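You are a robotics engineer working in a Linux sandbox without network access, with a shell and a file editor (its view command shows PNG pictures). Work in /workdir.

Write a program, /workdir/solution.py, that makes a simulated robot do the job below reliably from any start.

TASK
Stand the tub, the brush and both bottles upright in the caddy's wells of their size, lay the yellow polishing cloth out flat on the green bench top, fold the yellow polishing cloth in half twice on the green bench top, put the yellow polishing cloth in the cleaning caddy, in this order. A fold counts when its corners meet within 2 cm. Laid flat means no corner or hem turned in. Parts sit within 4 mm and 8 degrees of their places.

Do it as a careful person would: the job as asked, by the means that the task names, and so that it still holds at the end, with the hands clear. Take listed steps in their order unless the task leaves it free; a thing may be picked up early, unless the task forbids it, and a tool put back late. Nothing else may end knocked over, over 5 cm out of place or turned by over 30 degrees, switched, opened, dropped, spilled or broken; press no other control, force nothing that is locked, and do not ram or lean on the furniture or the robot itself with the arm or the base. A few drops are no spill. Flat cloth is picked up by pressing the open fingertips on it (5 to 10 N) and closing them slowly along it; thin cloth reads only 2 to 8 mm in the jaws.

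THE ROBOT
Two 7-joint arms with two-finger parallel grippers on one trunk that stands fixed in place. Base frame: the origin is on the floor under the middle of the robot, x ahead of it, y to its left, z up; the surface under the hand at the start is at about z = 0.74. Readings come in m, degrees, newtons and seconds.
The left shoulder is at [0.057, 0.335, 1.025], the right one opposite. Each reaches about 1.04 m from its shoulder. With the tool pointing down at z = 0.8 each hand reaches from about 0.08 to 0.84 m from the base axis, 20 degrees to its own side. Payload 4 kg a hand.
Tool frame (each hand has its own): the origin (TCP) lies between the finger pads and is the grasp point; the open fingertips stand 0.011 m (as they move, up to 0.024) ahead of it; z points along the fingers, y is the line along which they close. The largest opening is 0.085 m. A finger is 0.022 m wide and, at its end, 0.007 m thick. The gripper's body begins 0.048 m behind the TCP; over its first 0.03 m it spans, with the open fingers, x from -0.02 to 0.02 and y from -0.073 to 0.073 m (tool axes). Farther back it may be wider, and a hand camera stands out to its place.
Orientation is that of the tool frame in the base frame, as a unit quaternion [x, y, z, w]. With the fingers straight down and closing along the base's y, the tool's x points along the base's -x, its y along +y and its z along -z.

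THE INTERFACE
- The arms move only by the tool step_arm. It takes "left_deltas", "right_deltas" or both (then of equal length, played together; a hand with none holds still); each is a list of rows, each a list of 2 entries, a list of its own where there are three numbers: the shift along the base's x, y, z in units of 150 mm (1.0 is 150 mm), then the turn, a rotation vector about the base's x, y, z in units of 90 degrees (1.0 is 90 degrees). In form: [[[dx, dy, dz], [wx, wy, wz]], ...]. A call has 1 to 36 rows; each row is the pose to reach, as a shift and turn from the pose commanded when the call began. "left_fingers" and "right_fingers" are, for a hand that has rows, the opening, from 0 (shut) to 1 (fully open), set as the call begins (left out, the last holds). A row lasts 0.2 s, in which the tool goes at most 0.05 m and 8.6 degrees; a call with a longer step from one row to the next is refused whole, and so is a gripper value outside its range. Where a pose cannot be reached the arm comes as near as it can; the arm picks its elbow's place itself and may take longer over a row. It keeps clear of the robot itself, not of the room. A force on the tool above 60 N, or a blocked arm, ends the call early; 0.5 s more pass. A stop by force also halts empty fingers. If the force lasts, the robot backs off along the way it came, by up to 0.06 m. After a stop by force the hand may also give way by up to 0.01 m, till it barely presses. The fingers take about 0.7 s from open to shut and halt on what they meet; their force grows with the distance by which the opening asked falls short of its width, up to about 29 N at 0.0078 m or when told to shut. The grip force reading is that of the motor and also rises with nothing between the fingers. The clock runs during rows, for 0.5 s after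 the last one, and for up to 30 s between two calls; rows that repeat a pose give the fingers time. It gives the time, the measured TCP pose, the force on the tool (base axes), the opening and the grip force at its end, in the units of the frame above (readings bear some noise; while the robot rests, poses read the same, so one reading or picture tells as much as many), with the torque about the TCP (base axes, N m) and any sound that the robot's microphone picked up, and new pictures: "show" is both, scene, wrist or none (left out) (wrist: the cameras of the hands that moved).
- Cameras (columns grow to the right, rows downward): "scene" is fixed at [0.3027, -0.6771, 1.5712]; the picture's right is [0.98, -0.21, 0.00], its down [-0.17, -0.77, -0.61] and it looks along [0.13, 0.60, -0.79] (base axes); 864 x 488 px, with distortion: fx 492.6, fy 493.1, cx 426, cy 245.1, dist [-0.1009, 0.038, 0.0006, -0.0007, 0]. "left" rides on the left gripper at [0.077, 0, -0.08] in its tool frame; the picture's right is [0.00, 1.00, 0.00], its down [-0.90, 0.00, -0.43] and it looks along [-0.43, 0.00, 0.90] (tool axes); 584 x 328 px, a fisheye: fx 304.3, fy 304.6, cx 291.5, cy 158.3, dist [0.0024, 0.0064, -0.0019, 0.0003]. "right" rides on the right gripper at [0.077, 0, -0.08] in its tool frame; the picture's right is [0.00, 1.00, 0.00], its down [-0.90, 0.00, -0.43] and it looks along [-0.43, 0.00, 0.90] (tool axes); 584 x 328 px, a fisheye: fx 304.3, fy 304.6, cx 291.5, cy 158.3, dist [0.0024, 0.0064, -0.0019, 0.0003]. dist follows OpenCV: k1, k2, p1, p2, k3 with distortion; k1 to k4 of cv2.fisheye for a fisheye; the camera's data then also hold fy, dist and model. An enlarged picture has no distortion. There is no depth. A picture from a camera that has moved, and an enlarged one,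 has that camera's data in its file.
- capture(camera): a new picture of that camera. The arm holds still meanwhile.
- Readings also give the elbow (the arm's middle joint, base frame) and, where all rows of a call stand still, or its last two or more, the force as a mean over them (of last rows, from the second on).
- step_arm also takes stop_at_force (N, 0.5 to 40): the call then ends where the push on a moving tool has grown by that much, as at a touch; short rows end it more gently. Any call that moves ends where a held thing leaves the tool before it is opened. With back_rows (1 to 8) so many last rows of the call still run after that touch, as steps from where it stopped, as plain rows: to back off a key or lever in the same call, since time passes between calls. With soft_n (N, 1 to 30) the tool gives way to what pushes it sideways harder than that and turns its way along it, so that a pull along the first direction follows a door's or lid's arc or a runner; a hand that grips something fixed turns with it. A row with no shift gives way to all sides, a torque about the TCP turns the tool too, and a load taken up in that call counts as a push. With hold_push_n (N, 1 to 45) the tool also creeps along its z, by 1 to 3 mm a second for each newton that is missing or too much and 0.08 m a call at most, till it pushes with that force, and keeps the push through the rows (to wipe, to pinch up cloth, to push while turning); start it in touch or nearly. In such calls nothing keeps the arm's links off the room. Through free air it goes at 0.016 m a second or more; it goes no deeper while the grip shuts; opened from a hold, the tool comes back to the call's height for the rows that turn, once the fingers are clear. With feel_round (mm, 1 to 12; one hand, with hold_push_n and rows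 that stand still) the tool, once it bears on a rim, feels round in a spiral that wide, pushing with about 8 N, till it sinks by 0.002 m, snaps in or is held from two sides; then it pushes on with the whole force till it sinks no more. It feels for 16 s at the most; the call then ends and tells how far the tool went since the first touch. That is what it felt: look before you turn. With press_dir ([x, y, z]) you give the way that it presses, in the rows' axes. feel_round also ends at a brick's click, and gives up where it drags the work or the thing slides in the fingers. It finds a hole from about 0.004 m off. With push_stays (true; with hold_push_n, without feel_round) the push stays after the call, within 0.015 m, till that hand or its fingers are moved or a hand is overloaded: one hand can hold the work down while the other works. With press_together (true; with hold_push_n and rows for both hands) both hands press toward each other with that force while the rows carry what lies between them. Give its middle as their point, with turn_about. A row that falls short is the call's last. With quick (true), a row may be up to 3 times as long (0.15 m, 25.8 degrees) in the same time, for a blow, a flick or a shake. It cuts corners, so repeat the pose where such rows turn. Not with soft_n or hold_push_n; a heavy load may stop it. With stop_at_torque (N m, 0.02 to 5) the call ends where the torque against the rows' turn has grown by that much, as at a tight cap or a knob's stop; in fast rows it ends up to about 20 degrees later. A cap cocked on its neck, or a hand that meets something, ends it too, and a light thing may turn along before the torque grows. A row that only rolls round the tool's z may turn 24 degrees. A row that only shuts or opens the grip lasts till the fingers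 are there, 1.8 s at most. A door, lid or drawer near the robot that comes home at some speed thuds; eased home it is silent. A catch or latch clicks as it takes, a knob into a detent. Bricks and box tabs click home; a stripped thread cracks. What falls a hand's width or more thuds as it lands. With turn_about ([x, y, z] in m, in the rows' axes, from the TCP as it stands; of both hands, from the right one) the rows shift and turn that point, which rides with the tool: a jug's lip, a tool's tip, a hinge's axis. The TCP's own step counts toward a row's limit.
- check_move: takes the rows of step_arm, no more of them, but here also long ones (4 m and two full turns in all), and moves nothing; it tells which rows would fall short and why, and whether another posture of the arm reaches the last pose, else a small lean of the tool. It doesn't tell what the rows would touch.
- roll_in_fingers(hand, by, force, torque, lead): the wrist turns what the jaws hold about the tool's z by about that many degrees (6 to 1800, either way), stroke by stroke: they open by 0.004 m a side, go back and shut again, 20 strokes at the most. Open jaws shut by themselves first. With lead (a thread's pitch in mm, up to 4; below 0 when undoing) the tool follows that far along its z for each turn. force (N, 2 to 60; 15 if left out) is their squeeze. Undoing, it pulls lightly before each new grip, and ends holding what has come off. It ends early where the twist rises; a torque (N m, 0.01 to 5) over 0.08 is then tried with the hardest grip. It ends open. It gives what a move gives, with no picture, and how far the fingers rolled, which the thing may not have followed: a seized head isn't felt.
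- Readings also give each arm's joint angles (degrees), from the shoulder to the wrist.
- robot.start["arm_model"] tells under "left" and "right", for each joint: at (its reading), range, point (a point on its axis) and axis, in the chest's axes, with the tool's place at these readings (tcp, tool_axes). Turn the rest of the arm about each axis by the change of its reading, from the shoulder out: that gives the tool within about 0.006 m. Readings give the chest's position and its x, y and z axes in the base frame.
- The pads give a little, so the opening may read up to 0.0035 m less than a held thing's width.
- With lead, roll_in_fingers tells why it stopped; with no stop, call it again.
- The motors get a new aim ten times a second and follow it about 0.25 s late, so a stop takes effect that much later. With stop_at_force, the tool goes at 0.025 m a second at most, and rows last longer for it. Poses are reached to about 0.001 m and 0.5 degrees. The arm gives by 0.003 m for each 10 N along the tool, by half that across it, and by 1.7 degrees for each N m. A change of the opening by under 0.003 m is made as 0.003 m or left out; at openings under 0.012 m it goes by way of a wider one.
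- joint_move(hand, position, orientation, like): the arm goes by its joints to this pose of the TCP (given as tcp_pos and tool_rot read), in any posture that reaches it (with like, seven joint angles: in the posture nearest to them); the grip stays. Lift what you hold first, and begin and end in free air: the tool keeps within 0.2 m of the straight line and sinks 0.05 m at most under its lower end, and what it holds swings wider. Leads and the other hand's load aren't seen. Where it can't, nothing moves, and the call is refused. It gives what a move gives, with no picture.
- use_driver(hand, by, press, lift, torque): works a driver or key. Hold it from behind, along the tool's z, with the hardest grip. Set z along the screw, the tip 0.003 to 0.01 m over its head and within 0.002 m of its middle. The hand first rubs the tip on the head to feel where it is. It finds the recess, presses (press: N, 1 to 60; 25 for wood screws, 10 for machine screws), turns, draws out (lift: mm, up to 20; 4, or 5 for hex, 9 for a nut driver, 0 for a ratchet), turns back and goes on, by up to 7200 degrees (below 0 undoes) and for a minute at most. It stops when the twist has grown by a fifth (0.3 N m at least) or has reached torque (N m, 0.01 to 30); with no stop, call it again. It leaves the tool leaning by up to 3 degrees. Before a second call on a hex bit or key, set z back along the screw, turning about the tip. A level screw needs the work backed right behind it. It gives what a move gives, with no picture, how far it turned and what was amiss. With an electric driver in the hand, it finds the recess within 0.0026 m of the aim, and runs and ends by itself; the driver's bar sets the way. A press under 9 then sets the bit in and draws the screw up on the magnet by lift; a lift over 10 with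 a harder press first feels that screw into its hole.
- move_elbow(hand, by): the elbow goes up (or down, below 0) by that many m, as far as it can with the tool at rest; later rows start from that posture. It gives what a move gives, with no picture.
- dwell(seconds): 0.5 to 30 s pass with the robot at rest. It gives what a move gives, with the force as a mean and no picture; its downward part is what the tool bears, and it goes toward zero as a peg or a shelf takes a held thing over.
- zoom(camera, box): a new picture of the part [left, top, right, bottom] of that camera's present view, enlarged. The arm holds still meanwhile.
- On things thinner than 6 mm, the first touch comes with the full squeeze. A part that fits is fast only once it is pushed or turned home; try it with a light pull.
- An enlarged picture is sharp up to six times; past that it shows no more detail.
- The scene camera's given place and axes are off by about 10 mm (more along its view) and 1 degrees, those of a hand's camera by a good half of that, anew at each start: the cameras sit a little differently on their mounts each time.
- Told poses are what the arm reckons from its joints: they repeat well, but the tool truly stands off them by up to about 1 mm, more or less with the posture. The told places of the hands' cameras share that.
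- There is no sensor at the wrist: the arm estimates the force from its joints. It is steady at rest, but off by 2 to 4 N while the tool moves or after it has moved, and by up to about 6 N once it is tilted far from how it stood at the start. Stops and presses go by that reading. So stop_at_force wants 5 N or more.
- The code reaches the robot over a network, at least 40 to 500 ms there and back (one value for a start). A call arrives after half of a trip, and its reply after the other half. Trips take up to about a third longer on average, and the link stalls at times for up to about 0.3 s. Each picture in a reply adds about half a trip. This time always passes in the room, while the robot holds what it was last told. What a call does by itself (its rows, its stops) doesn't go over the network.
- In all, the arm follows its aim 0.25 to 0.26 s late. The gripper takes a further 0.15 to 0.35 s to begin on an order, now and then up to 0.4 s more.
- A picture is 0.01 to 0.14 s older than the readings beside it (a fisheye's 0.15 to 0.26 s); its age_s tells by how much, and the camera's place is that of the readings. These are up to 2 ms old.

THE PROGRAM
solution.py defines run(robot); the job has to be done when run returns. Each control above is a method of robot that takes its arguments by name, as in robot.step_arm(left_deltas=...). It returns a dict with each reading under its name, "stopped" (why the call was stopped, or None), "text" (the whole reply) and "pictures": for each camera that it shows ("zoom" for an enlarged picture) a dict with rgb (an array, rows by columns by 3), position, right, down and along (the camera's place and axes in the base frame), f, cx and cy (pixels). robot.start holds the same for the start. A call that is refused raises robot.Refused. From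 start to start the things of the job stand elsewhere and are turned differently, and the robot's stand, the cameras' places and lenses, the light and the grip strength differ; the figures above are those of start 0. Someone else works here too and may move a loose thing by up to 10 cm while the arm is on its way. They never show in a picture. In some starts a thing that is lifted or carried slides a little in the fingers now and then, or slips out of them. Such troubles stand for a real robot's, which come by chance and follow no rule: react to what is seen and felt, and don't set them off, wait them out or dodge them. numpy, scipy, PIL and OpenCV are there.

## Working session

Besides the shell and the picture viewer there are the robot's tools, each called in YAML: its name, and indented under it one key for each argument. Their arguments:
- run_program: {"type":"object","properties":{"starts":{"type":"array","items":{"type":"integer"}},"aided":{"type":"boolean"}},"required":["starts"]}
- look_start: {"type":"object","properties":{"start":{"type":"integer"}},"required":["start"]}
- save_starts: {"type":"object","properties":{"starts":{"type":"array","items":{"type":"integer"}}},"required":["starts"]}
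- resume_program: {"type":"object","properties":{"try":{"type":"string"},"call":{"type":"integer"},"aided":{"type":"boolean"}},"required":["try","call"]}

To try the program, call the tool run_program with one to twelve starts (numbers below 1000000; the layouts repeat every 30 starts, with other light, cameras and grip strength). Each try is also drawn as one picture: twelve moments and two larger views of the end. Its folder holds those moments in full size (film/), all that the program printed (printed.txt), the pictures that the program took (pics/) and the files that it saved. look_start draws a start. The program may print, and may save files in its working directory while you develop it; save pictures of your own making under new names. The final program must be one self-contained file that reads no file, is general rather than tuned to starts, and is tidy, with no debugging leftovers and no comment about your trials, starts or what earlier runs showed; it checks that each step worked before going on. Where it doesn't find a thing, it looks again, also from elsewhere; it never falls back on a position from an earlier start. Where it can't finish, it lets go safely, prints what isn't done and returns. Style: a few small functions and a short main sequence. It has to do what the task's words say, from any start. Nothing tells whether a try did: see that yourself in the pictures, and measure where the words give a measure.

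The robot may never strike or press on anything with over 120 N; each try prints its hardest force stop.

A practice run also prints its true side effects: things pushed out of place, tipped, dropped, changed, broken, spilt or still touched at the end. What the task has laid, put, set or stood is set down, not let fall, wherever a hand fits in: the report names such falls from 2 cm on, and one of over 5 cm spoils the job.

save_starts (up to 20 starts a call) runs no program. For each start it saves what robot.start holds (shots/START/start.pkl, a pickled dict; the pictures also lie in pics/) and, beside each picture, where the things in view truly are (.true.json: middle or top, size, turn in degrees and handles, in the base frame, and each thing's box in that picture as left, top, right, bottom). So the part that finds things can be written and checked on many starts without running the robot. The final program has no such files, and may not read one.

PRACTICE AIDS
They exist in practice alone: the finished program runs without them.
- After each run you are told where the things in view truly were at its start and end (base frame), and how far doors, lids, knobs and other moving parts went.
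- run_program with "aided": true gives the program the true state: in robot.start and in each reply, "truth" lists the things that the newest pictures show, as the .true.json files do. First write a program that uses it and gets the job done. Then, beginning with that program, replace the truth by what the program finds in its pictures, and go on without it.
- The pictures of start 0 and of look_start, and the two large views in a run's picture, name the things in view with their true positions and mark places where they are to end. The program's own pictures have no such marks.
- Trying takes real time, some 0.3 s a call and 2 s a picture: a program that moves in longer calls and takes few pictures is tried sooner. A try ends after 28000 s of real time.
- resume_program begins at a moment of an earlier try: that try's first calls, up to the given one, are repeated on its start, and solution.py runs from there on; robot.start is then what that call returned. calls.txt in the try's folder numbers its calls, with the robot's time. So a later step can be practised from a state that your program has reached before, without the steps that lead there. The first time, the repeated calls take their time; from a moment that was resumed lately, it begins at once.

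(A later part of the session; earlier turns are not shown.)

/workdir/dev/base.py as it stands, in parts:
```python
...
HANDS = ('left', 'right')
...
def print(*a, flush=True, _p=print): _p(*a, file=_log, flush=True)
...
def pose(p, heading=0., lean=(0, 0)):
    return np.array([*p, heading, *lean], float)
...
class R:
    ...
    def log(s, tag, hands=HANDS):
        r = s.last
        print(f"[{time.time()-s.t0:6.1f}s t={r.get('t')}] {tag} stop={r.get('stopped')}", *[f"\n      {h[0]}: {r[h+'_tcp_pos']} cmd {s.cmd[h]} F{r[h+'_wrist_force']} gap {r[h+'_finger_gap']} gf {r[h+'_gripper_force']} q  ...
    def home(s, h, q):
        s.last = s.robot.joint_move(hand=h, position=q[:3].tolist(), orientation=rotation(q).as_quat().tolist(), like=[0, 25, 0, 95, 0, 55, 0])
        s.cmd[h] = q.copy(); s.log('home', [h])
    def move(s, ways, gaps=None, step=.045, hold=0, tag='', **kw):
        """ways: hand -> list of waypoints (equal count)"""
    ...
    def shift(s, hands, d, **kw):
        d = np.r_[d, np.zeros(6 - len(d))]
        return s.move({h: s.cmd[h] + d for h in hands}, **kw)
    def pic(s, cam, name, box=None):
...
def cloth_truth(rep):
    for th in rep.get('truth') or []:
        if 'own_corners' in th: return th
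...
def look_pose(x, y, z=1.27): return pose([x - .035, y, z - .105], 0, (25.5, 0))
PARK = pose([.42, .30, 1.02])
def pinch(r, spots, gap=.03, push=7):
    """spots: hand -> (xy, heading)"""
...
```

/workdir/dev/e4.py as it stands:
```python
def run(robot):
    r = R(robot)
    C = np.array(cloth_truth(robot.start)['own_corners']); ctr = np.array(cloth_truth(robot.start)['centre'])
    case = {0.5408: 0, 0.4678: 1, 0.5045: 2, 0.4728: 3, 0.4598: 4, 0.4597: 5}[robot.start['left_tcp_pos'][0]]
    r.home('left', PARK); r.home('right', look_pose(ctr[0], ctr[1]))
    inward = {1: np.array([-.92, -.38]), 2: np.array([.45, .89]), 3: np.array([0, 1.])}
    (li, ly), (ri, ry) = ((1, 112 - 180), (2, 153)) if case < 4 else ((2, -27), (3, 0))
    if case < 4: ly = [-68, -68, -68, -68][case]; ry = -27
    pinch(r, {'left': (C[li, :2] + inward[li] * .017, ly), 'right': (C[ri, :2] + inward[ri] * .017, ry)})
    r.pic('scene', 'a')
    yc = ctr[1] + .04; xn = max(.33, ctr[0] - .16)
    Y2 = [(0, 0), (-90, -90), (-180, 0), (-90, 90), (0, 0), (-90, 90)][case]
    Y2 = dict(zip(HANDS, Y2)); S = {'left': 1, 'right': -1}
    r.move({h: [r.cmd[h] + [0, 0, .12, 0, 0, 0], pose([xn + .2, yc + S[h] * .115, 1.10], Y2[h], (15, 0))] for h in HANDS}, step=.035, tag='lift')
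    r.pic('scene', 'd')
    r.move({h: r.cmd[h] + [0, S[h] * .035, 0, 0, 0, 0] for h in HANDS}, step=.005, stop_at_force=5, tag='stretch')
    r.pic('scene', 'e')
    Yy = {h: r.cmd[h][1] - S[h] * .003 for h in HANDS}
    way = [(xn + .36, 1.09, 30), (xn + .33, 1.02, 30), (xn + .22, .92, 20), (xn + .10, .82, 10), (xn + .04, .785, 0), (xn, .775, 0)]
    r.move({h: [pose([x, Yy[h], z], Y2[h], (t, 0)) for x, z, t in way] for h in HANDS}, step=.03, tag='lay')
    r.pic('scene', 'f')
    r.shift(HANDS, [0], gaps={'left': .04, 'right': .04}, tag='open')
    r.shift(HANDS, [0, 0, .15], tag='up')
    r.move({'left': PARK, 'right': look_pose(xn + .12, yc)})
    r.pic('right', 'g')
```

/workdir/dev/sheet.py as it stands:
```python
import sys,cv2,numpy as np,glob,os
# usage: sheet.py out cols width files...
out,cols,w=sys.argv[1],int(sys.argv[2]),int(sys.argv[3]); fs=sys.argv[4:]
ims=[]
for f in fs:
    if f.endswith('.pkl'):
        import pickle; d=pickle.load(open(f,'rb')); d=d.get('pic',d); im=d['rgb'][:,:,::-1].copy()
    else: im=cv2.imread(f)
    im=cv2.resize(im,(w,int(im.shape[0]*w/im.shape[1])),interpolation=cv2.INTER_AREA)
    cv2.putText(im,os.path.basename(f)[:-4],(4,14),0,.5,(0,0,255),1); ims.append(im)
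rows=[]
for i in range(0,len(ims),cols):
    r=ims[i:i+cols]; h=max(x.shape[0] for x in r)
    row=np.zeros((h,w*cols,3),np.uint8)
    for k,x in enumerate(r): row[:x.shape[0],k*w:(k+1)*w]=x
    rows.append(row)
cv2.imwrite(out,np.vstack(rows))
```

```bash
cd /workdir/runs/007_start3; grep RESULT log.txt; grep -A2 -E "\] (shut)" log.txt | grep -v "^--" | cut -c1-150 | head -12;  python3 ../../dev/sheet.py /workdir/pics/v.png 4 450 t{0,1,2,3,4,5,6,7}.pkl u{0,1,2,3,4,5,6,7}.pkl
```

```text
RESULT 0 edge 0.03 0.0 7 gaps [0.0024, 0.0024] [0.0024, 0.0024] tip rel [ 0.0007 -0.0005  0.0082 -0.0023] moved [ 0.021 -0.003  0.02  -0.001] [0.741 0.747] 0.99
RESULT 1 edge 0.03 0.005 7 gaps [0.0016, 0.004] [0.0016, 0.0019] tip rel [ 0.0034 -0.0112  0.0133 -0.0109] moved [-0.007 -0.002  0.014  0.001] [0.741 0.745] 0.97
RESULT 2 edge 0.03 0.01 7 gaps [0.0, 0.0032] [0.0, 0.0032] tip rel [ 0.0416 -0.0445  0.0033 -0.0158] moved [ 0.007  0.    -0.006  0.014] [0.741 0.741] 0.93
RESULT 3 edge 0.02 0.006 7 gaps [0.0004, 0.0] [0.0004, 0.0] tip rel [ 0.0312 -0.0462  0.0393 -0.0464] moved [-0.002  0.     0.022  0.001] [0.741 0.741] 0.94
RESULT 4 edge 0.045 0.006 7 gaps [0.0029, 0.0019] [0.0029, 0.0019] tip rel [ 0.0015 -0.0389  0.021  -0.0205] moved [-0.028 -0.014  0.006  0.001] [0.742 0.741] 0.88
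RESULT 5 edge 0.03 -0.006 7 gaps [0.0019, 0.0024] [0.0016, 0.0024] tip rel [ 0.0088 -0.045   0.0096 -0.0138] moved [-0.005 -0.006  0.011  0.   ] [0.741 0.741] 0.86
RESULT 6 bis 0.03 0.005 7 gaps [0.0008, 0.0024] [0.0004, 0.0024] tip rel [ 0.0222 -0.0448  0.0197 -0.0257] moved [-0.002 -0.008  0.025  0.003] [0.743 0.741] 0.86
RESULT 7 bis 0.03 0.012 7 gaps [0.0, 0.0024] [0.0, 0.0024] tip rel [ 0.0262 -0.0439  0.0087 -0.0313] moved [-0.003 -0.01  -0.013  0.009] [0.742 0.741] 0.86
RESULT 8 bis 0.02 0.012 7 gaps [0.0, 0.0] [0.0, 0.0] tip rel [ 0.0253 -0.0466  0.0293 -0.0478] moved [ 0.005 -0.008  0.006 -0.008] [0.741 0.741] 0.86
RESULT 9 edge 0.014 0.006 7 gaps [0.0, 0.0] [0.0, 0.0] tip rel [ 0.0206 -0.0449  0.0285 -0.0469] moved [-0.003  0.001  0.017  0.001] [0.741 0.741] 0.85
RESULT 10 edge 0.03 0.006 4 gaps [0.0019, 0.0] [0.0019, 0.0] tip rel [ 0.0065 -0.0416  0.0393 -0.049 ] moved [-0.024  0.017  0.     0.02 ] [0.741 0.741] 0.75
RESULT 11 edge 0.03 0.006 11 gaps [0.0036, 0.0] [0.0024, 0.0] tip rel [ 0.0366 -0.0362  0.023  -0.0423] moved [ 0.033  0.009  0.003 -0.002] [0.741 0.741] 0.79
[  16.9s t=48.1] shut stop=None 
      l: [0.6083, -0.0379, 0.7654] cmd [  0.6083  -0.0379   0.7654 -87.0832   0.3322  -0.3157] F[-0.8, 0.3, 6.3] gap 0.0024 gf 26.6 q [27, 65, -19, 52
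      r: [0.6136, -0.3179, 0.7657] cmd [ 0.6136 -0.3179  0.7657 90.4049  0.0807  0.0813] F[-1.4, -0.3, 7.1] gap 0.0024 gf 27.2 q [-14, 54, -27, 82, 28
[  66.8s t=62.9] shut stop=None 
      l: [0.6266, -0.0384, 0.7652] cmd [  0.6266  -0.0384   0.7652 -89.0275   0.0817  -0.0803] F[1.1, -1.4, 6.7] gap 0.0016 gf 26.9 q [27, 68, -19, 46
      r: [0.6276, -0.3186, 0.7657] cmd [ 0.6276 -0.3186  0.7657 90.8908  0.2436 -0.0791] F[-2.2, -1.6, 7.5] gap 0.004 gf 6.2 q [-13, 56, -26, 79, 28, 
[ 123.0s t=77.2] shut stop=None 
      l: [0.6154, -0.0401, 0.7657] cmd [  0.6154  -0.0401   0.7657 -88.7034   0.0801   0.0819] F[2.9, 0.4, 6.9] gap 0.0 gf 0.5 q [27, 66, -18, 49, 18,
      r: [0.6357, -0.3192, 0.7656] cmd [ 0.6357 -0.3192  0.7656 90.8104  0.1621  0.0011] F[0.2, -0.8, 6.6] gap 0.0032 gf 3.4 q [-12, 56, -26, 77, 27, 
[ 165.2s t=91.7] shut stop=None 
      l: [0.6287, -0.0425, 0.7661] cmd [  0.6287  -0.0425   0.7661 -86.6759  -0.1668   0.1574] F[2.0, 0.1, 6.9] gap 0.0004 gf 0.1 q [28, 68, -17, 43, 
      r: [0.6397, -0.306, 0.7661] cmd [ 0.6397 -0.306   0.7661 97.2941 -0.0757 -0.086 ] F[0.4, -0.5, 6.7] gap 0.0 gf 20.8 q [-11, 57, -27, 75, 28, 54,
```

View /workdir/pics/v.png

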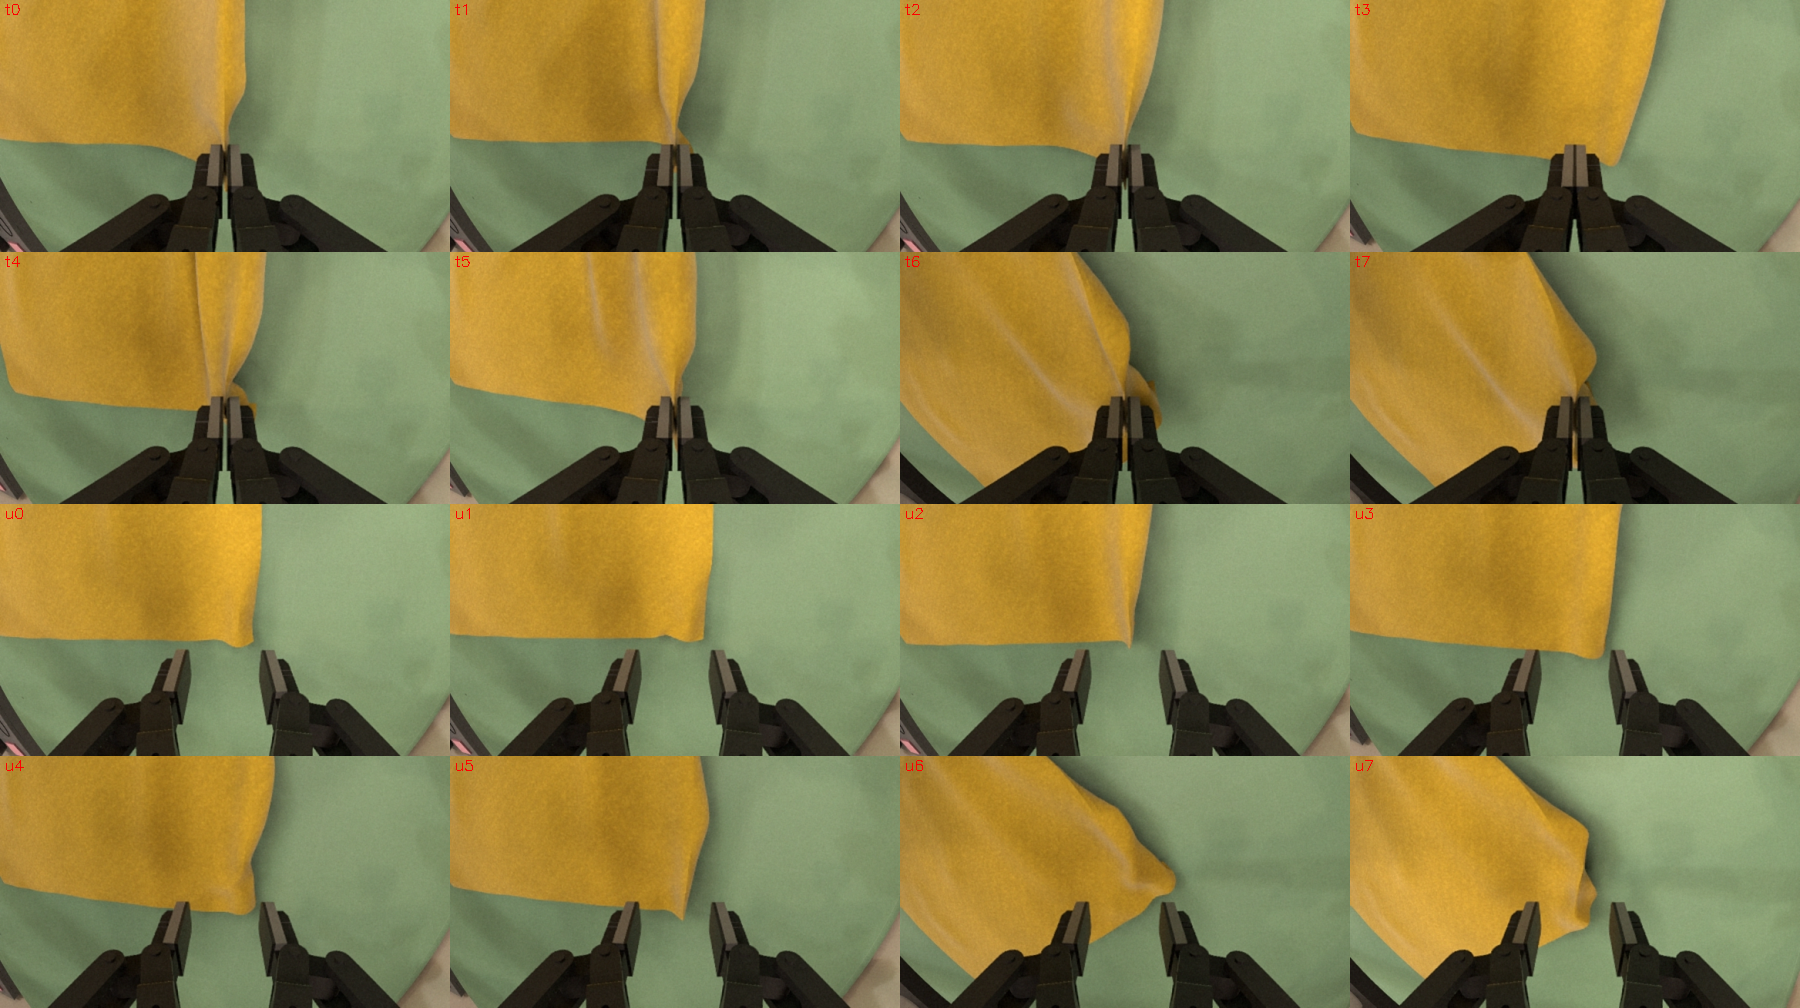

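```bash
cd /workdir
python3 - <<'EOF'
import pickle
print({pickle.load(open(f'/workdir/shots/{s}/start.pkl','rb'))['left_tcp_pos'][0]:s for s in range(30)})
open('/workdir/dev/base.py','a').write("\nSTARTS = "+repr({tuple(pickle.load(open(f'/workdir/shots/{s}/start.pkl','rb'))['left_tcp_pos'][:2]):s for s in range(30)})+"\ndef which(robot): return min(STARTS.items(), key=lambda kv: np.linalg.norm(np.subtract(kv[0], robot.start['left_tcp_pos'][:2])))[1]\n")
EOF
cat > dev/e6.py <<'EOF'
S = {'left': 1, 'right': -1}
def nrm(v): return v / np.linalg.norm(v)
def head(d, mid=0):
    return (np.degrees(np.arctan2(d[1], d[0])) + 90 - mid + 90) % 180 - 90 + mid
def look(r, name, x, y):
    r.move({'left': PARK, 'right': look_pose(x - .04, y)}, gaps={'right': .085}); r.pic('right', name)
    return np.array(r.cloth['own_corners'])[:, :2]
def lay(r, Y2, xn, yc, zrel=.775, wide=.15):
    r.move({h: [r.cmd[h] + [0, 0, .12, 0, 0, 0], pose([xn + .2, yc + S[h] * .115, 1.10], Y2[h], (15, 0))] for h in HANDS}, step=.04, tag='lift')
    r.move({h: r.cmd[h] + [0, S[h] * (wide - .115), 0, 0, 0, 0] for h in HANDS}, step=.005, stop_at_force=5, tag='stretch')
    Yy = {h: r.cmd[h][1] - S[h] * .003 for h in HANDS}
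    way = [(xn + .36, 1.09, 30), (xn + .33, 1.02, 30), (xn + .22, .92, 20), (xn + .10, .82, 10), (xn + .04, zrel + .01, 0), (xn, zrel, 0)]
    r.move({h: [pose([x, Yy[h], z], Y2[h], (t, 0)) for x, z, t in way] for h in HANDS}, step=.035, tag='lay')
    r.shift(HANDS, [0], gaps={'left': .045, 'right': .045}, tag='open')
    r.shift(HANDS, [[0, 0, .12]][0], tag='up')
def fold(r, jobs, gap, inset, back, zrel, top, name):
    """jobs: hand -> (hem point, target hem point, heading middle)"""
    d = {h: nrm(b - a) for h, (a, b, m) in jobs.items()}
    pinch(r, {h: (a + d[h] * (inset + gap / 2), head(d[h], m)) for h, (a, b, m) in jobs.items()}, gap)
    r.pic('right', name + 'a')
    ways = {}
    for h, (a, b, m) in jobs.items():
        p0 = r.cmd[h][:2]; p1 = b - d[h] * back; hd = r.cmd[h][3]
        ways[h] = [pose([*(p0 + (p1 - p0) * f), z], hd) for f, z in [(.12, .765 + top * .55), (.35, .765 + top), (.65, .765 + top), (.88, .765 + top * .55), (1, zrel)]]
    r.move(ways, step=.025, tag='fold')
    r.pic('right', name + 'b')
    r.shift(jobs, [0], gaps={h: .045 for h in jobs}, tag='open')
    r.move({h: [r.cmd[h] + [*(d[h] * .01), .03, 0, 0, 0], r.cmd[h] + [*(d[h] * .02), .12, 0, 0, 0]] for h in jobs}, step=.02, tag='up')
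def run(robot):
    r = R(robot); st = which(robot)
    V = {3: (.04, .002, .778, .08), 5: (.04, .002, .79, .08), 6: (.034, .002, .778, .08), 7: (.046, .002, .778, .08), 8: (.04, -.004, .778, .06), 9: (.04, .006, .785, .10)}[st]
    C = np.array(cloth_truth(robot.start)['own_corners']); ctr = np.array(cloth_truth(robot.start)['centre'])
    caddy = [t for t in robot.start['truth'] if t['name'] == 'cleaning caddy' and 'top' in t][0]['top']
    r.home('left', PARK); r.home('right', look_pose(ctr[0], ctr[1]))
    g = .045 if st % 2 else .055
    pinch(r, {'left': (C[1, :2] + np.array([-.92, -.38]) * (g / 2 + .003), -68), 'right': (C[2, :2] + np.array([.45, .89]) * (g / 2 + .003), -27)}, g)
    yc = caddy[1] - .034 - .146 - .045 - .155; xn = max(.34, ctr[0] - .155)
    lay(r, {'left': 0, 'right': 0}, xn, yc, V[2])
    C = look(r, 'flat', xn + .14, yc)
    if r.cloth['lies_open'] < .9: return
    gap, inset, zrel, top = V
    v = nrm(C[0] - C[3]) * .016
    fold(r, {'left': (C[0] - v, C[1] - v, -90), 'right': (C[3] + v, C[2] + v, 90)}, gap, inset, gap * .5, zrel, top, 'f1')
    C = look(r, 'fold1', xn + .1, yc)
    print('RESULT fold1', V, C[0] - C[1], C[3] - C[2])
    w = np.array([.075, 0])
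    fold(r, {'right': ((C[2] + C[3]) / 2 + w, (C[0] + C[1]) / 2 + w, 0)}, gap, inset, gap * .5, zrel + .004, top, 'f2')
    C = look(r, 'fold2', xn + .1, yc)
    print('RESULT fold2', (C - C.mean(0)).ravel())
    sp = C.mean(0) + [.075, -.148]
    pinch(r, {'right': (sp + [0, .018], 0)}, .05)
    r.pic('right', 'ta')
    r.shift(['right'], [0, .05, .22], step=.025); r.pic('scene', 'tb')
    r.move({'right': [r.cmd['right'] + [0, 0, .08, 0, 0, 0], pose([caddy[0] + .075, caddy[1], 1.03], 90), pose([caddy[0] + .075, caddy[1], .92], 90)], 'left': [PARK + [-.1, .2, 0, 0, 0, 0]] * 3}, step=.03)
    r.move({'right': [pose([caddy[0] + x, caddy[1], z], 90) for x, z in [(.06, .895), (.0, .845), (-.045, .80), (-.06, .78)]]}, step=.015)
    r.pic('right', 'tc')
    r.shift(['right'], [0], gaps={'right': .04}); r.shift(['right'], [0, 0, .12], step=.02)
    r.move({'right': look_pose(caddy[0] - .03, caddy[1] - .05, 1.15)}, gaps={'right': .085}); r.pic('right', 'end')
    C = np.array(r.cloth['own_corners'])[:, :2]
    print('RESULT end', (C - C.mean(0)).ravel(), r.cloth)
EOF
cat dev/base.py dev/e6.py > solution.py
```

```text
{0.4885: 25, 0.5086: 1, 0.4749: 2, 0.5408: 3, 0.5095: 4, 0.4678: 5, 0.5045: 6, 0.4728: 7, 0.4598: 8, 0.4597: 9, 0.4221: 10, 0.435: 11, 0.4354: 12, 0.5681: 13, 0.4287: 14, 0.4921: 15, 0.4949: 16, 0.4892: 17, 0.4952: 22, 0.4862: 19, 0.4593: 20, 0.4476: 21, 0.4632: 23, 0.4894: 24, 0.4936: 26, 0.4122: 27, 0.4888: 28, 0.5427: 29}
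```

run_program:
  starts: [3,5,6,7,8,9]
  aided: true

```text
start 3: the program ran to its end; ended at 41 s after 12 calls; force stops 0; side effects: none; picture: runs/008_start3/film.png
truly, at the start (base frame, m): cleaning caddy middle [0.553, 0.17, 0.754], turned -91.0 degrees; green swab tub middle [0.357, 0.254, 0.78], turned -90.0 degrees; blue screen spray middle [0.357, 0.124, 0.792], turned -90.0 degrees; red keyboard brush middle [0.357, 0.186, 0.78], turned -90.0 degrees; orange dropper bottle middle [0.358, 0.066, 0.779], turned -90.0 degrees; yellow polishing cloth middle [0.495, -0.237, 0.759], its own corners [[0.562, -0.26, 0.741], [0.572, -0.166, 0.741], [0.405, -0.254, 0.741], [0.491, -0.363, 0.741]], 25% lying open; green bench top top [0.63, -0.255, 0.74], turned -90.0 degrees; cleaning caddy top [0.554, 0.204, 0.744], turned -91.0 degrees; bottle tray middle [0.357, 0.166, 0.744], turned -90.0 degrees
truly, at the end (base frame, m): cleaning caddy middle [0.553, 0.17, 0.754], turned -91.0 degrees; green swab tub middle [0.357, 0.254, 0.78], turned -90.0 degrees; blue screen spray middle [0.357, 0.124, 0.792], turned -90.0 degrees; red keyboard brush middle [0.357, 0.186, 0.78], turned -90.0 degrees; orange dropper bottle middle [0.358, 0.066, 0.779], turned -90.0 degrees; yellow polishing cloth middle [0.441, -0.169, 0.744], its own corners [[0.586, -0.01, 0.741], [0.353, -0.027, 0.741], [0.332, -0.309, 0.741], [0.579, -0.325, 0.742]], 80% lying open; green bench top top [0.63, -0.255, 0.74], turned -90.0 degrees; cleaning caddy top [0.554, 0.204, 0.744], turned -91.0 degrees; bottle tray middle [0.357, 0.166, 0.744], turned -90.0 degrees

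start 5: the program ran to its end; ended at 44 s after 12 calls; force stops 0; side effects: none; picture: runs/008_start5/film.png
truly, at the start (base frame, m): cleaning caddy middle [0.555, 0.17, 0.754], turned -90.0 degrees; green swab tub middle [0.361, 0.256, 0.78], turned -90.0 degrees; blue screen spray middle [0.361, 0.126, 0.792], turned -90.0 degrees; red keyboard brush middle [0.361, 0.188, 0.78], turned -90.0 degrees; orange dropper bottle middle [0.36, 0.068, 0.779], turned -90.0 degrees; yellow polishing cloth middle [0.495, -0.237, 0.759], its own corners [[0.562, -0.26, 0.741], [0.572, -0.166, 0.741], [0.405, -0.254, 0.741], [0.491, -0.363, 0.741]], 25% lying open; green bench top top [0.63, -0.255, 0.74], turned -90.0 degrees; cleaning caddy top [0.555, 0.204, 0.744], turned -90.0 degrees; bottle tray middle [0.361, 0.168, 0.744], turned -90.0 degrees
truly, at the end (base frame, m): cleaning caddy middle [0.555, 0.17, 0.754], turned -90.0 degrees; green swab tub middle [0.361, 0.256, 0.78], turned -90.0 degrees; blue screen spray middle [0.361, 0.126, 0.792], turned -90.0 degrees; red keyboard brush middle [0.361, 0.188, 0.78], turned -90.0 degrees; orange dropper bottle middle [0.36, 0.068, 0.779], turned -90.0 degrees; yellow polishing cloth middle [0.432, -0.177, 0.746], its own corners [[0.587, -0.093, 0.741], [0.355, -0.031, 0.741], [0.314, -0.319, 0.741], [0.541, -0.339, 0.742]], 71% lying open; green bench top top [0.63, -0.255, 0.74], turned -90.0 degrees; cleaning caddy top [0.555, 0.204, 0.744], turned -90.0 degrees; bottle tray middle [0.361, 0.168, 0.744], turned -90.0 degrees

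start 6: the program ran to its end; ended at 46 s after 12 calls; force stops 0; side effects: none; picture: runs/008_start6/film.png
truly, at the start (base frame, m): cleaning caddy middle [0.549, 0.18, 0.754], turned -90.0 degrees; green swab tub middle [0.351, 0.28, 0.78], turned -88.0 degrees; blue screen spray middle [0.355, 0.15, 0.792], turned -88.0 degrees; red keyboard brush middle [0.353, 0.212, 0.78], turned -88.0 degrees; orange dropper bottle middle [0.357, 0.092, 0.779], turned -88.0 degrees; yellow polishing cloth middle [0.495, -0.237, 0.759], its own corners [[0.562, -0.26, 0.741], [0.572, -0.166, 0.741], [0.405, -0.254, 0.741], [0.491, -0.363, 0.741]], 25% lying open; green bench top top [0.63, -0.255, 0.74], turned -90.0 degrees; cleaning caddy top [0.549, 0.214, 0.744], turned -90.0 degrees; bottle tray middle [0.354, 0.192, 0.744], turned -88.0 degrees
truly, at the end (base frame, m): cleaning caddy middle [0.549, 0.18, 0.754], turned -90.0 degrees; green swab tub middle [0.351, 0.28, 0.78], turned -88.0 degrees; blue screen spray middle [0.355, 0.15, 0.792], turned -88.0 degrees; red keyboard brush middle [0.353, 0.212, 0.78], turned -88.0 degrees; orange dropper bottle middle [0.357, 0.092, 0.779], turned -88.0 degrees; yellow polishing cloth middle [0.446, -0.194, 0.745], its own corners [[0.634, -0.082, 0.741], [0.333, -0.024, 0.741], [0.359, -0.296, 0.741], [0.482, -0.303, 0.741]], 79% lying open; green bench top top [0.63, -0.255, 0.74], turned -90.0 degrees; cleaning caddy top [0.549, 0.214, 0.744], turned -90.0 degrees; bottle tray middle [0.354, 0.192, 0.744], turned -88.0 degrees

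start 7: the program ran to its end; ended at 46 s after 12 calls; force stops 0; side effects: none; picture: runs/008_start7/film.png
truly, at the start (base frame, m): cleaning caddy middle [0.44, 0.168, 0.754], turned -88.0 degrees; green swab tub middle [0.268, 0.258, 0.78], turned -90.0 degrees; blue screen spray middle [0.268, 0.128, 0.792], turned -90.0 degrees; red keyboard brush middle [0.268, 0.19, 0.78], turned -90.0 degrees; orange dropper bottle middle [0.268, 0.07, 0.779], turned -90.0 degrees; yellow polishing cloth middle [0.395, -0.237, 0.759], its own corners [[0.462, -0.26, 0.741], [0.472, -0.166, 0.741], [0.305, -0.254, 0.741], [0.391, -0.363, 0.741]], 25% lying open; green bench top top [0.53, -0.255, 0.74], turned -90.0 degrees; cleaning caddy top [0.439, 0.202, 0.744], turned -88.0 degrees; bottle tray middle [0.268, 0.17, 0.744], turned -90.0 degrees
truly, at the end (base frame, m): cleaning caddy middle [0.44, 0.168, 0.754], turned -88.0 degrees; green swab tub middle [0.268, 0.258, 0.78], turned -90.0 degrees; blue screen spray middle [0.268, 0.128, 0.792], turned -90.0 degrees; red keyboard brush middle [0.268, 0.19, 0.78], turned -90.0 degrees; orange dropper bottle middle [0.268, 0.07, 0.779], turned -90.0 degrees; yellow polishing cloth middle [0.44, -0.181, 0.746], its own corners [[0.59, -0.032, 0.741], [0.354, -0.037, 0.741], [0.393, -0.304, 0.741], [0.566, -0.346, 0.742]], 77% lying open; green bench top top [0.53, -0.255, 0.74], turned -90.0 degrees; cleaning caddy top [0.439, 0.202, 0.744], turned -88.0 degrees; bottle tray middle [0.268, 0.17, 0.744], turned -90.0 degrees

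start 8: the program ran to its end; ended at 41 s after 12 calls; force stops 0; side effects: none; picture: runs/008_start8/film.png
truly, at the start (base frame, m): cleaning caddy middle [0.6, 0.162, 0.754], turned -90.0 degrees; green swab tub middle [0.403, 0.246, 0.78], turned -90.0 degrees; blue screen spray middle [0.404, 0.116, 0.792], turned -90.0 degrees; red keyboard brush middle [0.404, 0.178, 0.78], turned -90.0 degrees; orange dropper bottle middle [0.405, 0.058, 0.779], turned -90.0 degrees; yellow polishing cloth middle [0.545, -0.237, 0.759], its own corners [[0.612, -0.26, 0.741], [0.622, -0.166, 0.741], [0.455, -0.254, 0.741], [0.541, -0.363, 0.741]], 25% lying open; green bench top top [0.68, -0.255, 0.74], turned -90.0 degrees; cleaning caddy top [0.6, 0.196, 0.744], turned -90.0 degrees; bottle tray middle [0.404, 0.158, 0.744], turned -90.0 degrees
truly, at the end (base frame, m): cleaning caddy middle [0.6, 0.162, 0.754], turned -90.0 degrees; green swab tub middle [0.403, 0.246, 0.78], turned -90.0 degrees; blue screen spray middle [0.404, 0.116, 0.792], turned -90.0 degrees; red keyboard brush middle [0.404, 0.178, 0.78], turned -90.0 degrees; orange dropper bottle middle [0.405, 0.058, 0.779], turned -90.0 degrees; yellow polishing cloth middle [0.472, -0.231, 0.75], its own corners [[0.666, -0.187, 0.743], [0.409, -0.059, 0.741], [0.441, -0.262, 0.741], [0.553, -0.34, 0.741]], 60% lying open; green bench top top [0.68, -0.255, 0.74], turned -90.0 degrees; cleaning caddy top [0.6, 0.196, 0.744], turned -90.0 degrees; bottle tray middle [0.404, 0.158, 0.744], turned -90.0 degrees

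start 9: the program ran to its end; ended at 46 s after 12 calls; force stops 0; side effects: none; picture: runs/008_start9/film.png
truly, at the start (base frame, m): cleaning caddy middle [0.502, 0.157, 0.754], turned -88.0 degrees; green swab tub middle [0.311, 0.287, 0.78], turned -88.0 degrees; blue screen spray middle [0.315, 0.157, 0.792], turned -88.0 degrees; red keyboard brush middle [0.313, 0.219, 0.78], turned -88.0 degrees; orange dropper bottle middle [0.317, 0.099, 0.779], turned -88.0 degrees; yellow polishing cloth middle [0.445, -0.237, 0.759], its own corners [[0.512, -0.26, 0.741], [0.522, -0.166, 0.741], [0.355, -0.254, 0.741], [0.441, -0.363, 0.741]], 25% lying open; green bench top top [0.58, -0.255, 0.74], turned -90.0 degrees; cleaning caddy top [0.501, 0.191, 0.744], turned -88.0 degrees; bottle tray middle [0.314, 0.199, 0.744], turned -88.0 degrees
truly, at the end (base frame, m): cleaning caddy middle [0.502, 0.157, 0.754], turned -88.0 degrees; green swab tub middle [0.311, 0.287, 0.78], turned -88.0 degrees; blue screen spray middle [0.315, 0.157, 0.792], turned -88.0 degrees; red keyboard brush middle [0.313, 0.219, 0.78], turned -88.0 degrees; orange dropper bottle middle [0.317, 0.099, 0.779], turned -88.0 degrees; yellow polishing cloth middle [0.434, -0.193, 0.746], its own corners [[0.596, -0.056, 0.741], [0.356, -0.041, 0.741], [0.32, -0.321, 0.741], [0.536, -0.339, 0.741]], 77% lying open; green bench top top [0.58, -0.255, 0.74], turned -90.0 degrees; cleaning caddy top [0.501, 0.191, 0.744], turned -88.0 degrees; bottle tray middle [0.314, 0.199, 0.744], turned -88.0 degrees
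```

```bash
cd /workdir/runs/; for s in 3 5 6 7 8 9; do echo == $s; grep -A2 -E "\] (stretch)" 008_start$s/log.txt | grep -v "^--" | cut -c1-150; done; python3 ../dev/sheet.py /workdir/pics/v.png 3 584 008_start{3,5,6,7,8,9}/flat.pkl; ls 008_start3/film
```

```text
== 3
[  82.5s t=29.3] stretch stop=stopped in row 3 (left hand): the force on the tool changed by as much as was asked; the commanded pose now lies on the 
      l: [0.5391, -0.0542, 1.0952] cmd [ 0.5391 -0.0542  1.0952 -0.1155 14.2496 -0.3591] F[-1.6, -3.0, 3.1] gap 0.0032 gf 27.0 q [41, 35, -5, 50, 13, 
      r: [0.5394, -0.2977, 1.0966] cmd [ 0.5394 -0.2977  1.0966 -0.2313 15.1743  0.0843] F[-0.8, 2.7, 1.6] gap 0.01 gf 26.1 q [-6, 13, -13, 85, 5, 68,
== 5
[ 103.4s t=32.1] stretch stop=stopped in row 3 (left hand): the force on the tool changed by as much as was asked; the commanded pose now lies on the 
      l: [0.5369, -0.0613, 1.0953] cmd [ 0.5369 -0.0613  1.0953 -0.1155 14.7042 -0.4743] F[2.0, -4.9, -2.7] gap 0.0029 gf 40.0 q [42, 36, -6, 49, 14, 
      r: [0.5384, -0.2888, 1.0983] cmd [ 0.5384 -0.2888  1.0983  0.1155 14.3636  0.1294] F[0.9, 1.2, -1.4] gap 0.0033 gf 7.7 q [-5, 13, -14, 84, 5, 69
== 6
[ 102.6s t=33.4] stretch stop=stopped in row 3 (left hand): the force on the tool changed by as much as was asked; the commanded pose now lies on the 
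      l: [0.537, -0.0526, 1.096] cmd [ 0.537  -0.0526  1.096  -0.5776 14.4715 -1.107 ] F[0.1, -7.1, -0.9] gap 0.0032 gf 20.0 q [41, 34, -6, 52, 13, 83
      r: [0.5391, -0.2762, 1.0984] cmd [ 0.5391 -0.2762  1.0984  0.4621 14.8146  0.8638] F[0.8, 7.1, 2.1] gap 0.0026 gf 20.1 q [-4, 13, -14, 84, 5, 68
== 7
[ 106.6s t=34.0] stretch stop=stopped in row 3 (right hand): the force on the tool changed by as much as was asked; the commanded pose now lies on the
      l: [0.5383, -0.0622, 1.0954] cmd [ 0.5383 -0.0622  1.0954 -0.1155 14.818  -0.3595] F[-0.5, -5.7, -0.9] gap 0.0036 gf 9.2 q [42, 36, -6, 49, 14, 
      r: [0.5419, -0.2914, 1.0983] cmd [ 0.5419 -0.2914  1.0983  0.3465 14.7028  0.6189] F[0.1, 5.3, -0.5] gap 0.0024 gf 33.1 q [3, 13, -3, 84, 1, 68,
== 8
[  81.7s t=28.9] stretch stop=stopped in row 3 (right hand): the force on the tool changed by as much as was asked; the commanded pose now lies on the
      l: [0.5811, -0.0839, 1.098] cmd [ 0.5811 -0.0839  1.098  -1.7344 15.3511 -3.1051] F[-0.7, -4.8, -0.1] gap 0.0027 gf 38.6 q [40, 43, -6, 36, 12, 
      r: [0.5878, -0.2794, 1.1002] cmd [ 0.5878 -0.2794  1.1002  2.8902 14.8805  2.5597] F[-0.4, 9.3, 0.6] gap 0.0027 gf 38.9 q [-9, 20, -20, 75, 7, 7
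== 9
[ 105.2s t=34.1] stretch stop=stopped in row 3 (left hand): the force on the tool changed by as much as was asked; the commanded pose now lies on the 
      l: [0.5377, -0.0733, 1.096] cmd [ 0.5377 -0.0733  1.096  -0.5776 14.8162 -0.4193] F[0.9, -5.7, -0.8] gap 0.0033 gf 34.5 q [43, 37, -6, 47, 14, 8
      r: [0.54, -0.302, 1.0975] cmd [ 0.54   -0.302   1.0975  0.4621 14.7016  0.7486] F[-0.4, 5.3, -0.8] gap 0.0022 gf 34.8 q [-1, 13, -5, 85, 2, 68, 
00_0s.png
01_8s.png
02_8s.png
03_16s.png
04_22s.png
05_22s.png
06_28s.png
07_28s.png
08_35s.png
09_41s.png
10_41s.png
11_41s.png
```

View /workdir/pics/v.png

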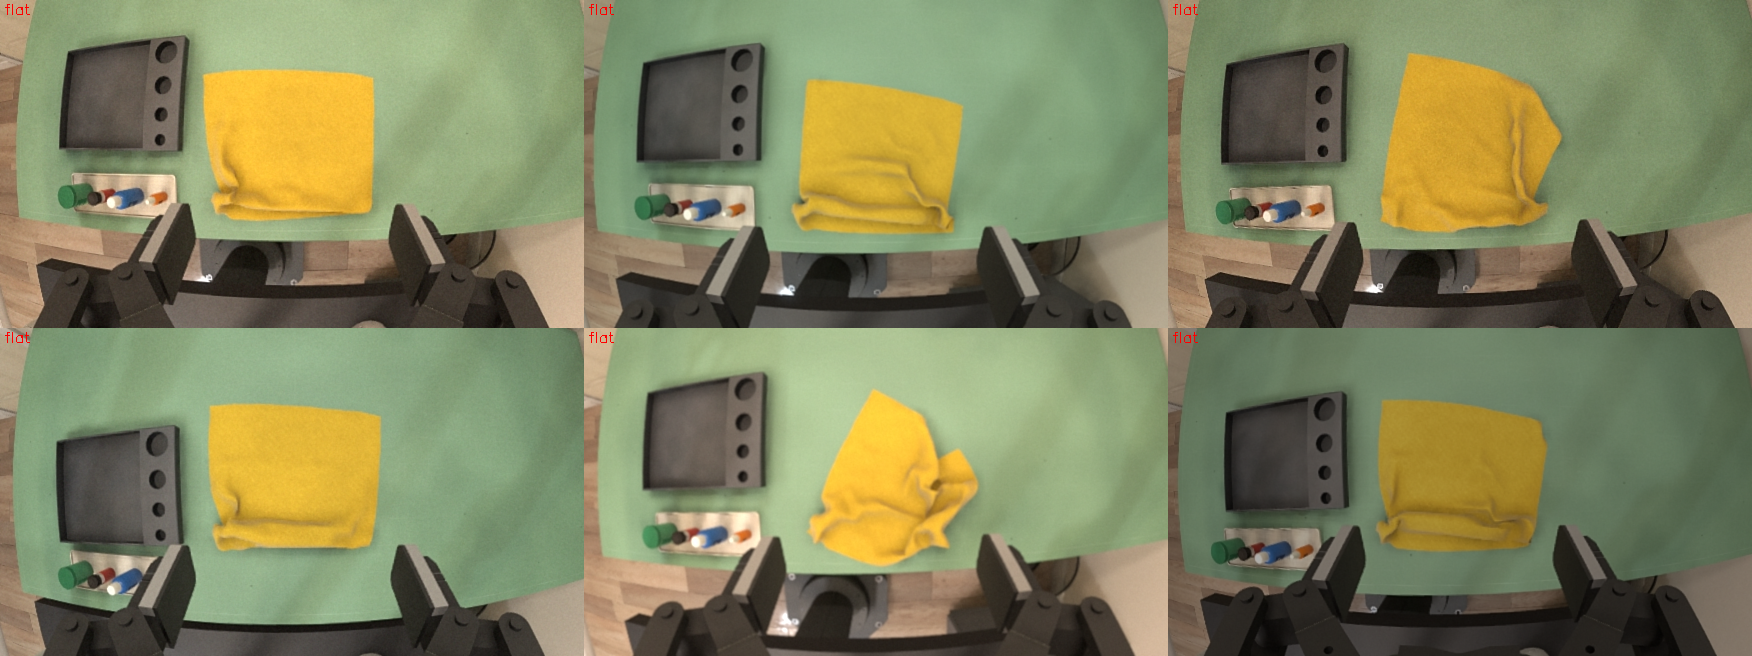

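```bash
cd /workdir; python3 - <<'EOF'
s=open('dev/e6.py').read()
s=s.replace("def lay(r, Y2, xn, yc, zrel=.775, wide=.15):","def lay(r, Y2, xn, yc, zrel=.775, wide=.15, narrow=.10):").replace("yc + S[h] * .115, 1.10]","yc + S[h] * narrow, 1.10]").replace("(wide - .115)","(wide - narrow)")
s=s.replace("g = .045 if st % 2 else .055","g = .042 if st % 2 else .036")
s=s.replace("""    C = look(r, 'flat', xn + .14, yc)
    if r.cloth['lies_open'] < .9: return
    gap, inset, zrel, top = V
""","""    C = look(r, 'pass1', xn + .14, yc)
    print('RESULT pass1', r.cloth['lies_open'])
    gap, inset, zrel, top = V
    if np.linalg.norm(C[0] - C[3]) < .28: return
    v = nrm(C[0] - C[3]); u = np.array([-v[1], v[0]])
    pinch(r, {'left': (C[0] - v * .016 + u * (inset + gap / 2), head(u, -90)), 'right': (C[3] + v * .016 + u * (inset + gap / 2), head(u, 90))}, gap)
    lay(r, {'left': -90, 'right': 90}, xn, yc, zrel, narrow=.125)
    C = look(r, 'flat', xn + .14, yc)[[1, 0, 3, 2]]
    print('RESULT pass2', r.cloth)
    if r.cloth['lies_open'] < .9: return
""").replace("C = look(r, 'fold1', xn + .1, yc)","C = look(r, 'fold1', xn + .1, yc)[[1, 0, 3, 2]]")
s=s.replace("V = {3: (.04, .002, .778, .08), 5: (.04, .002, .79, .08), 6: (.034, .002, .778, .08), 7: (.046, .002, .778, .08), 8: (.04, -.004, .778, .06), 9: (.04, .006, .785, .10)}[st]","V = {3: (.032, .002, .778, .08), 5: (.032, .002, .79, .08), 6: (.032, -.002, .778, .08), 7: (.04, .002, .778, .08), 8: (.04, -.006, .778, .06), 9: (.036, .003, .785, .10)}[st]")
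open('dev/e6.py','w').write(s)
EOF
cat dev/base.py dev/e6.py > solution.py
```

```text
(no output)
```

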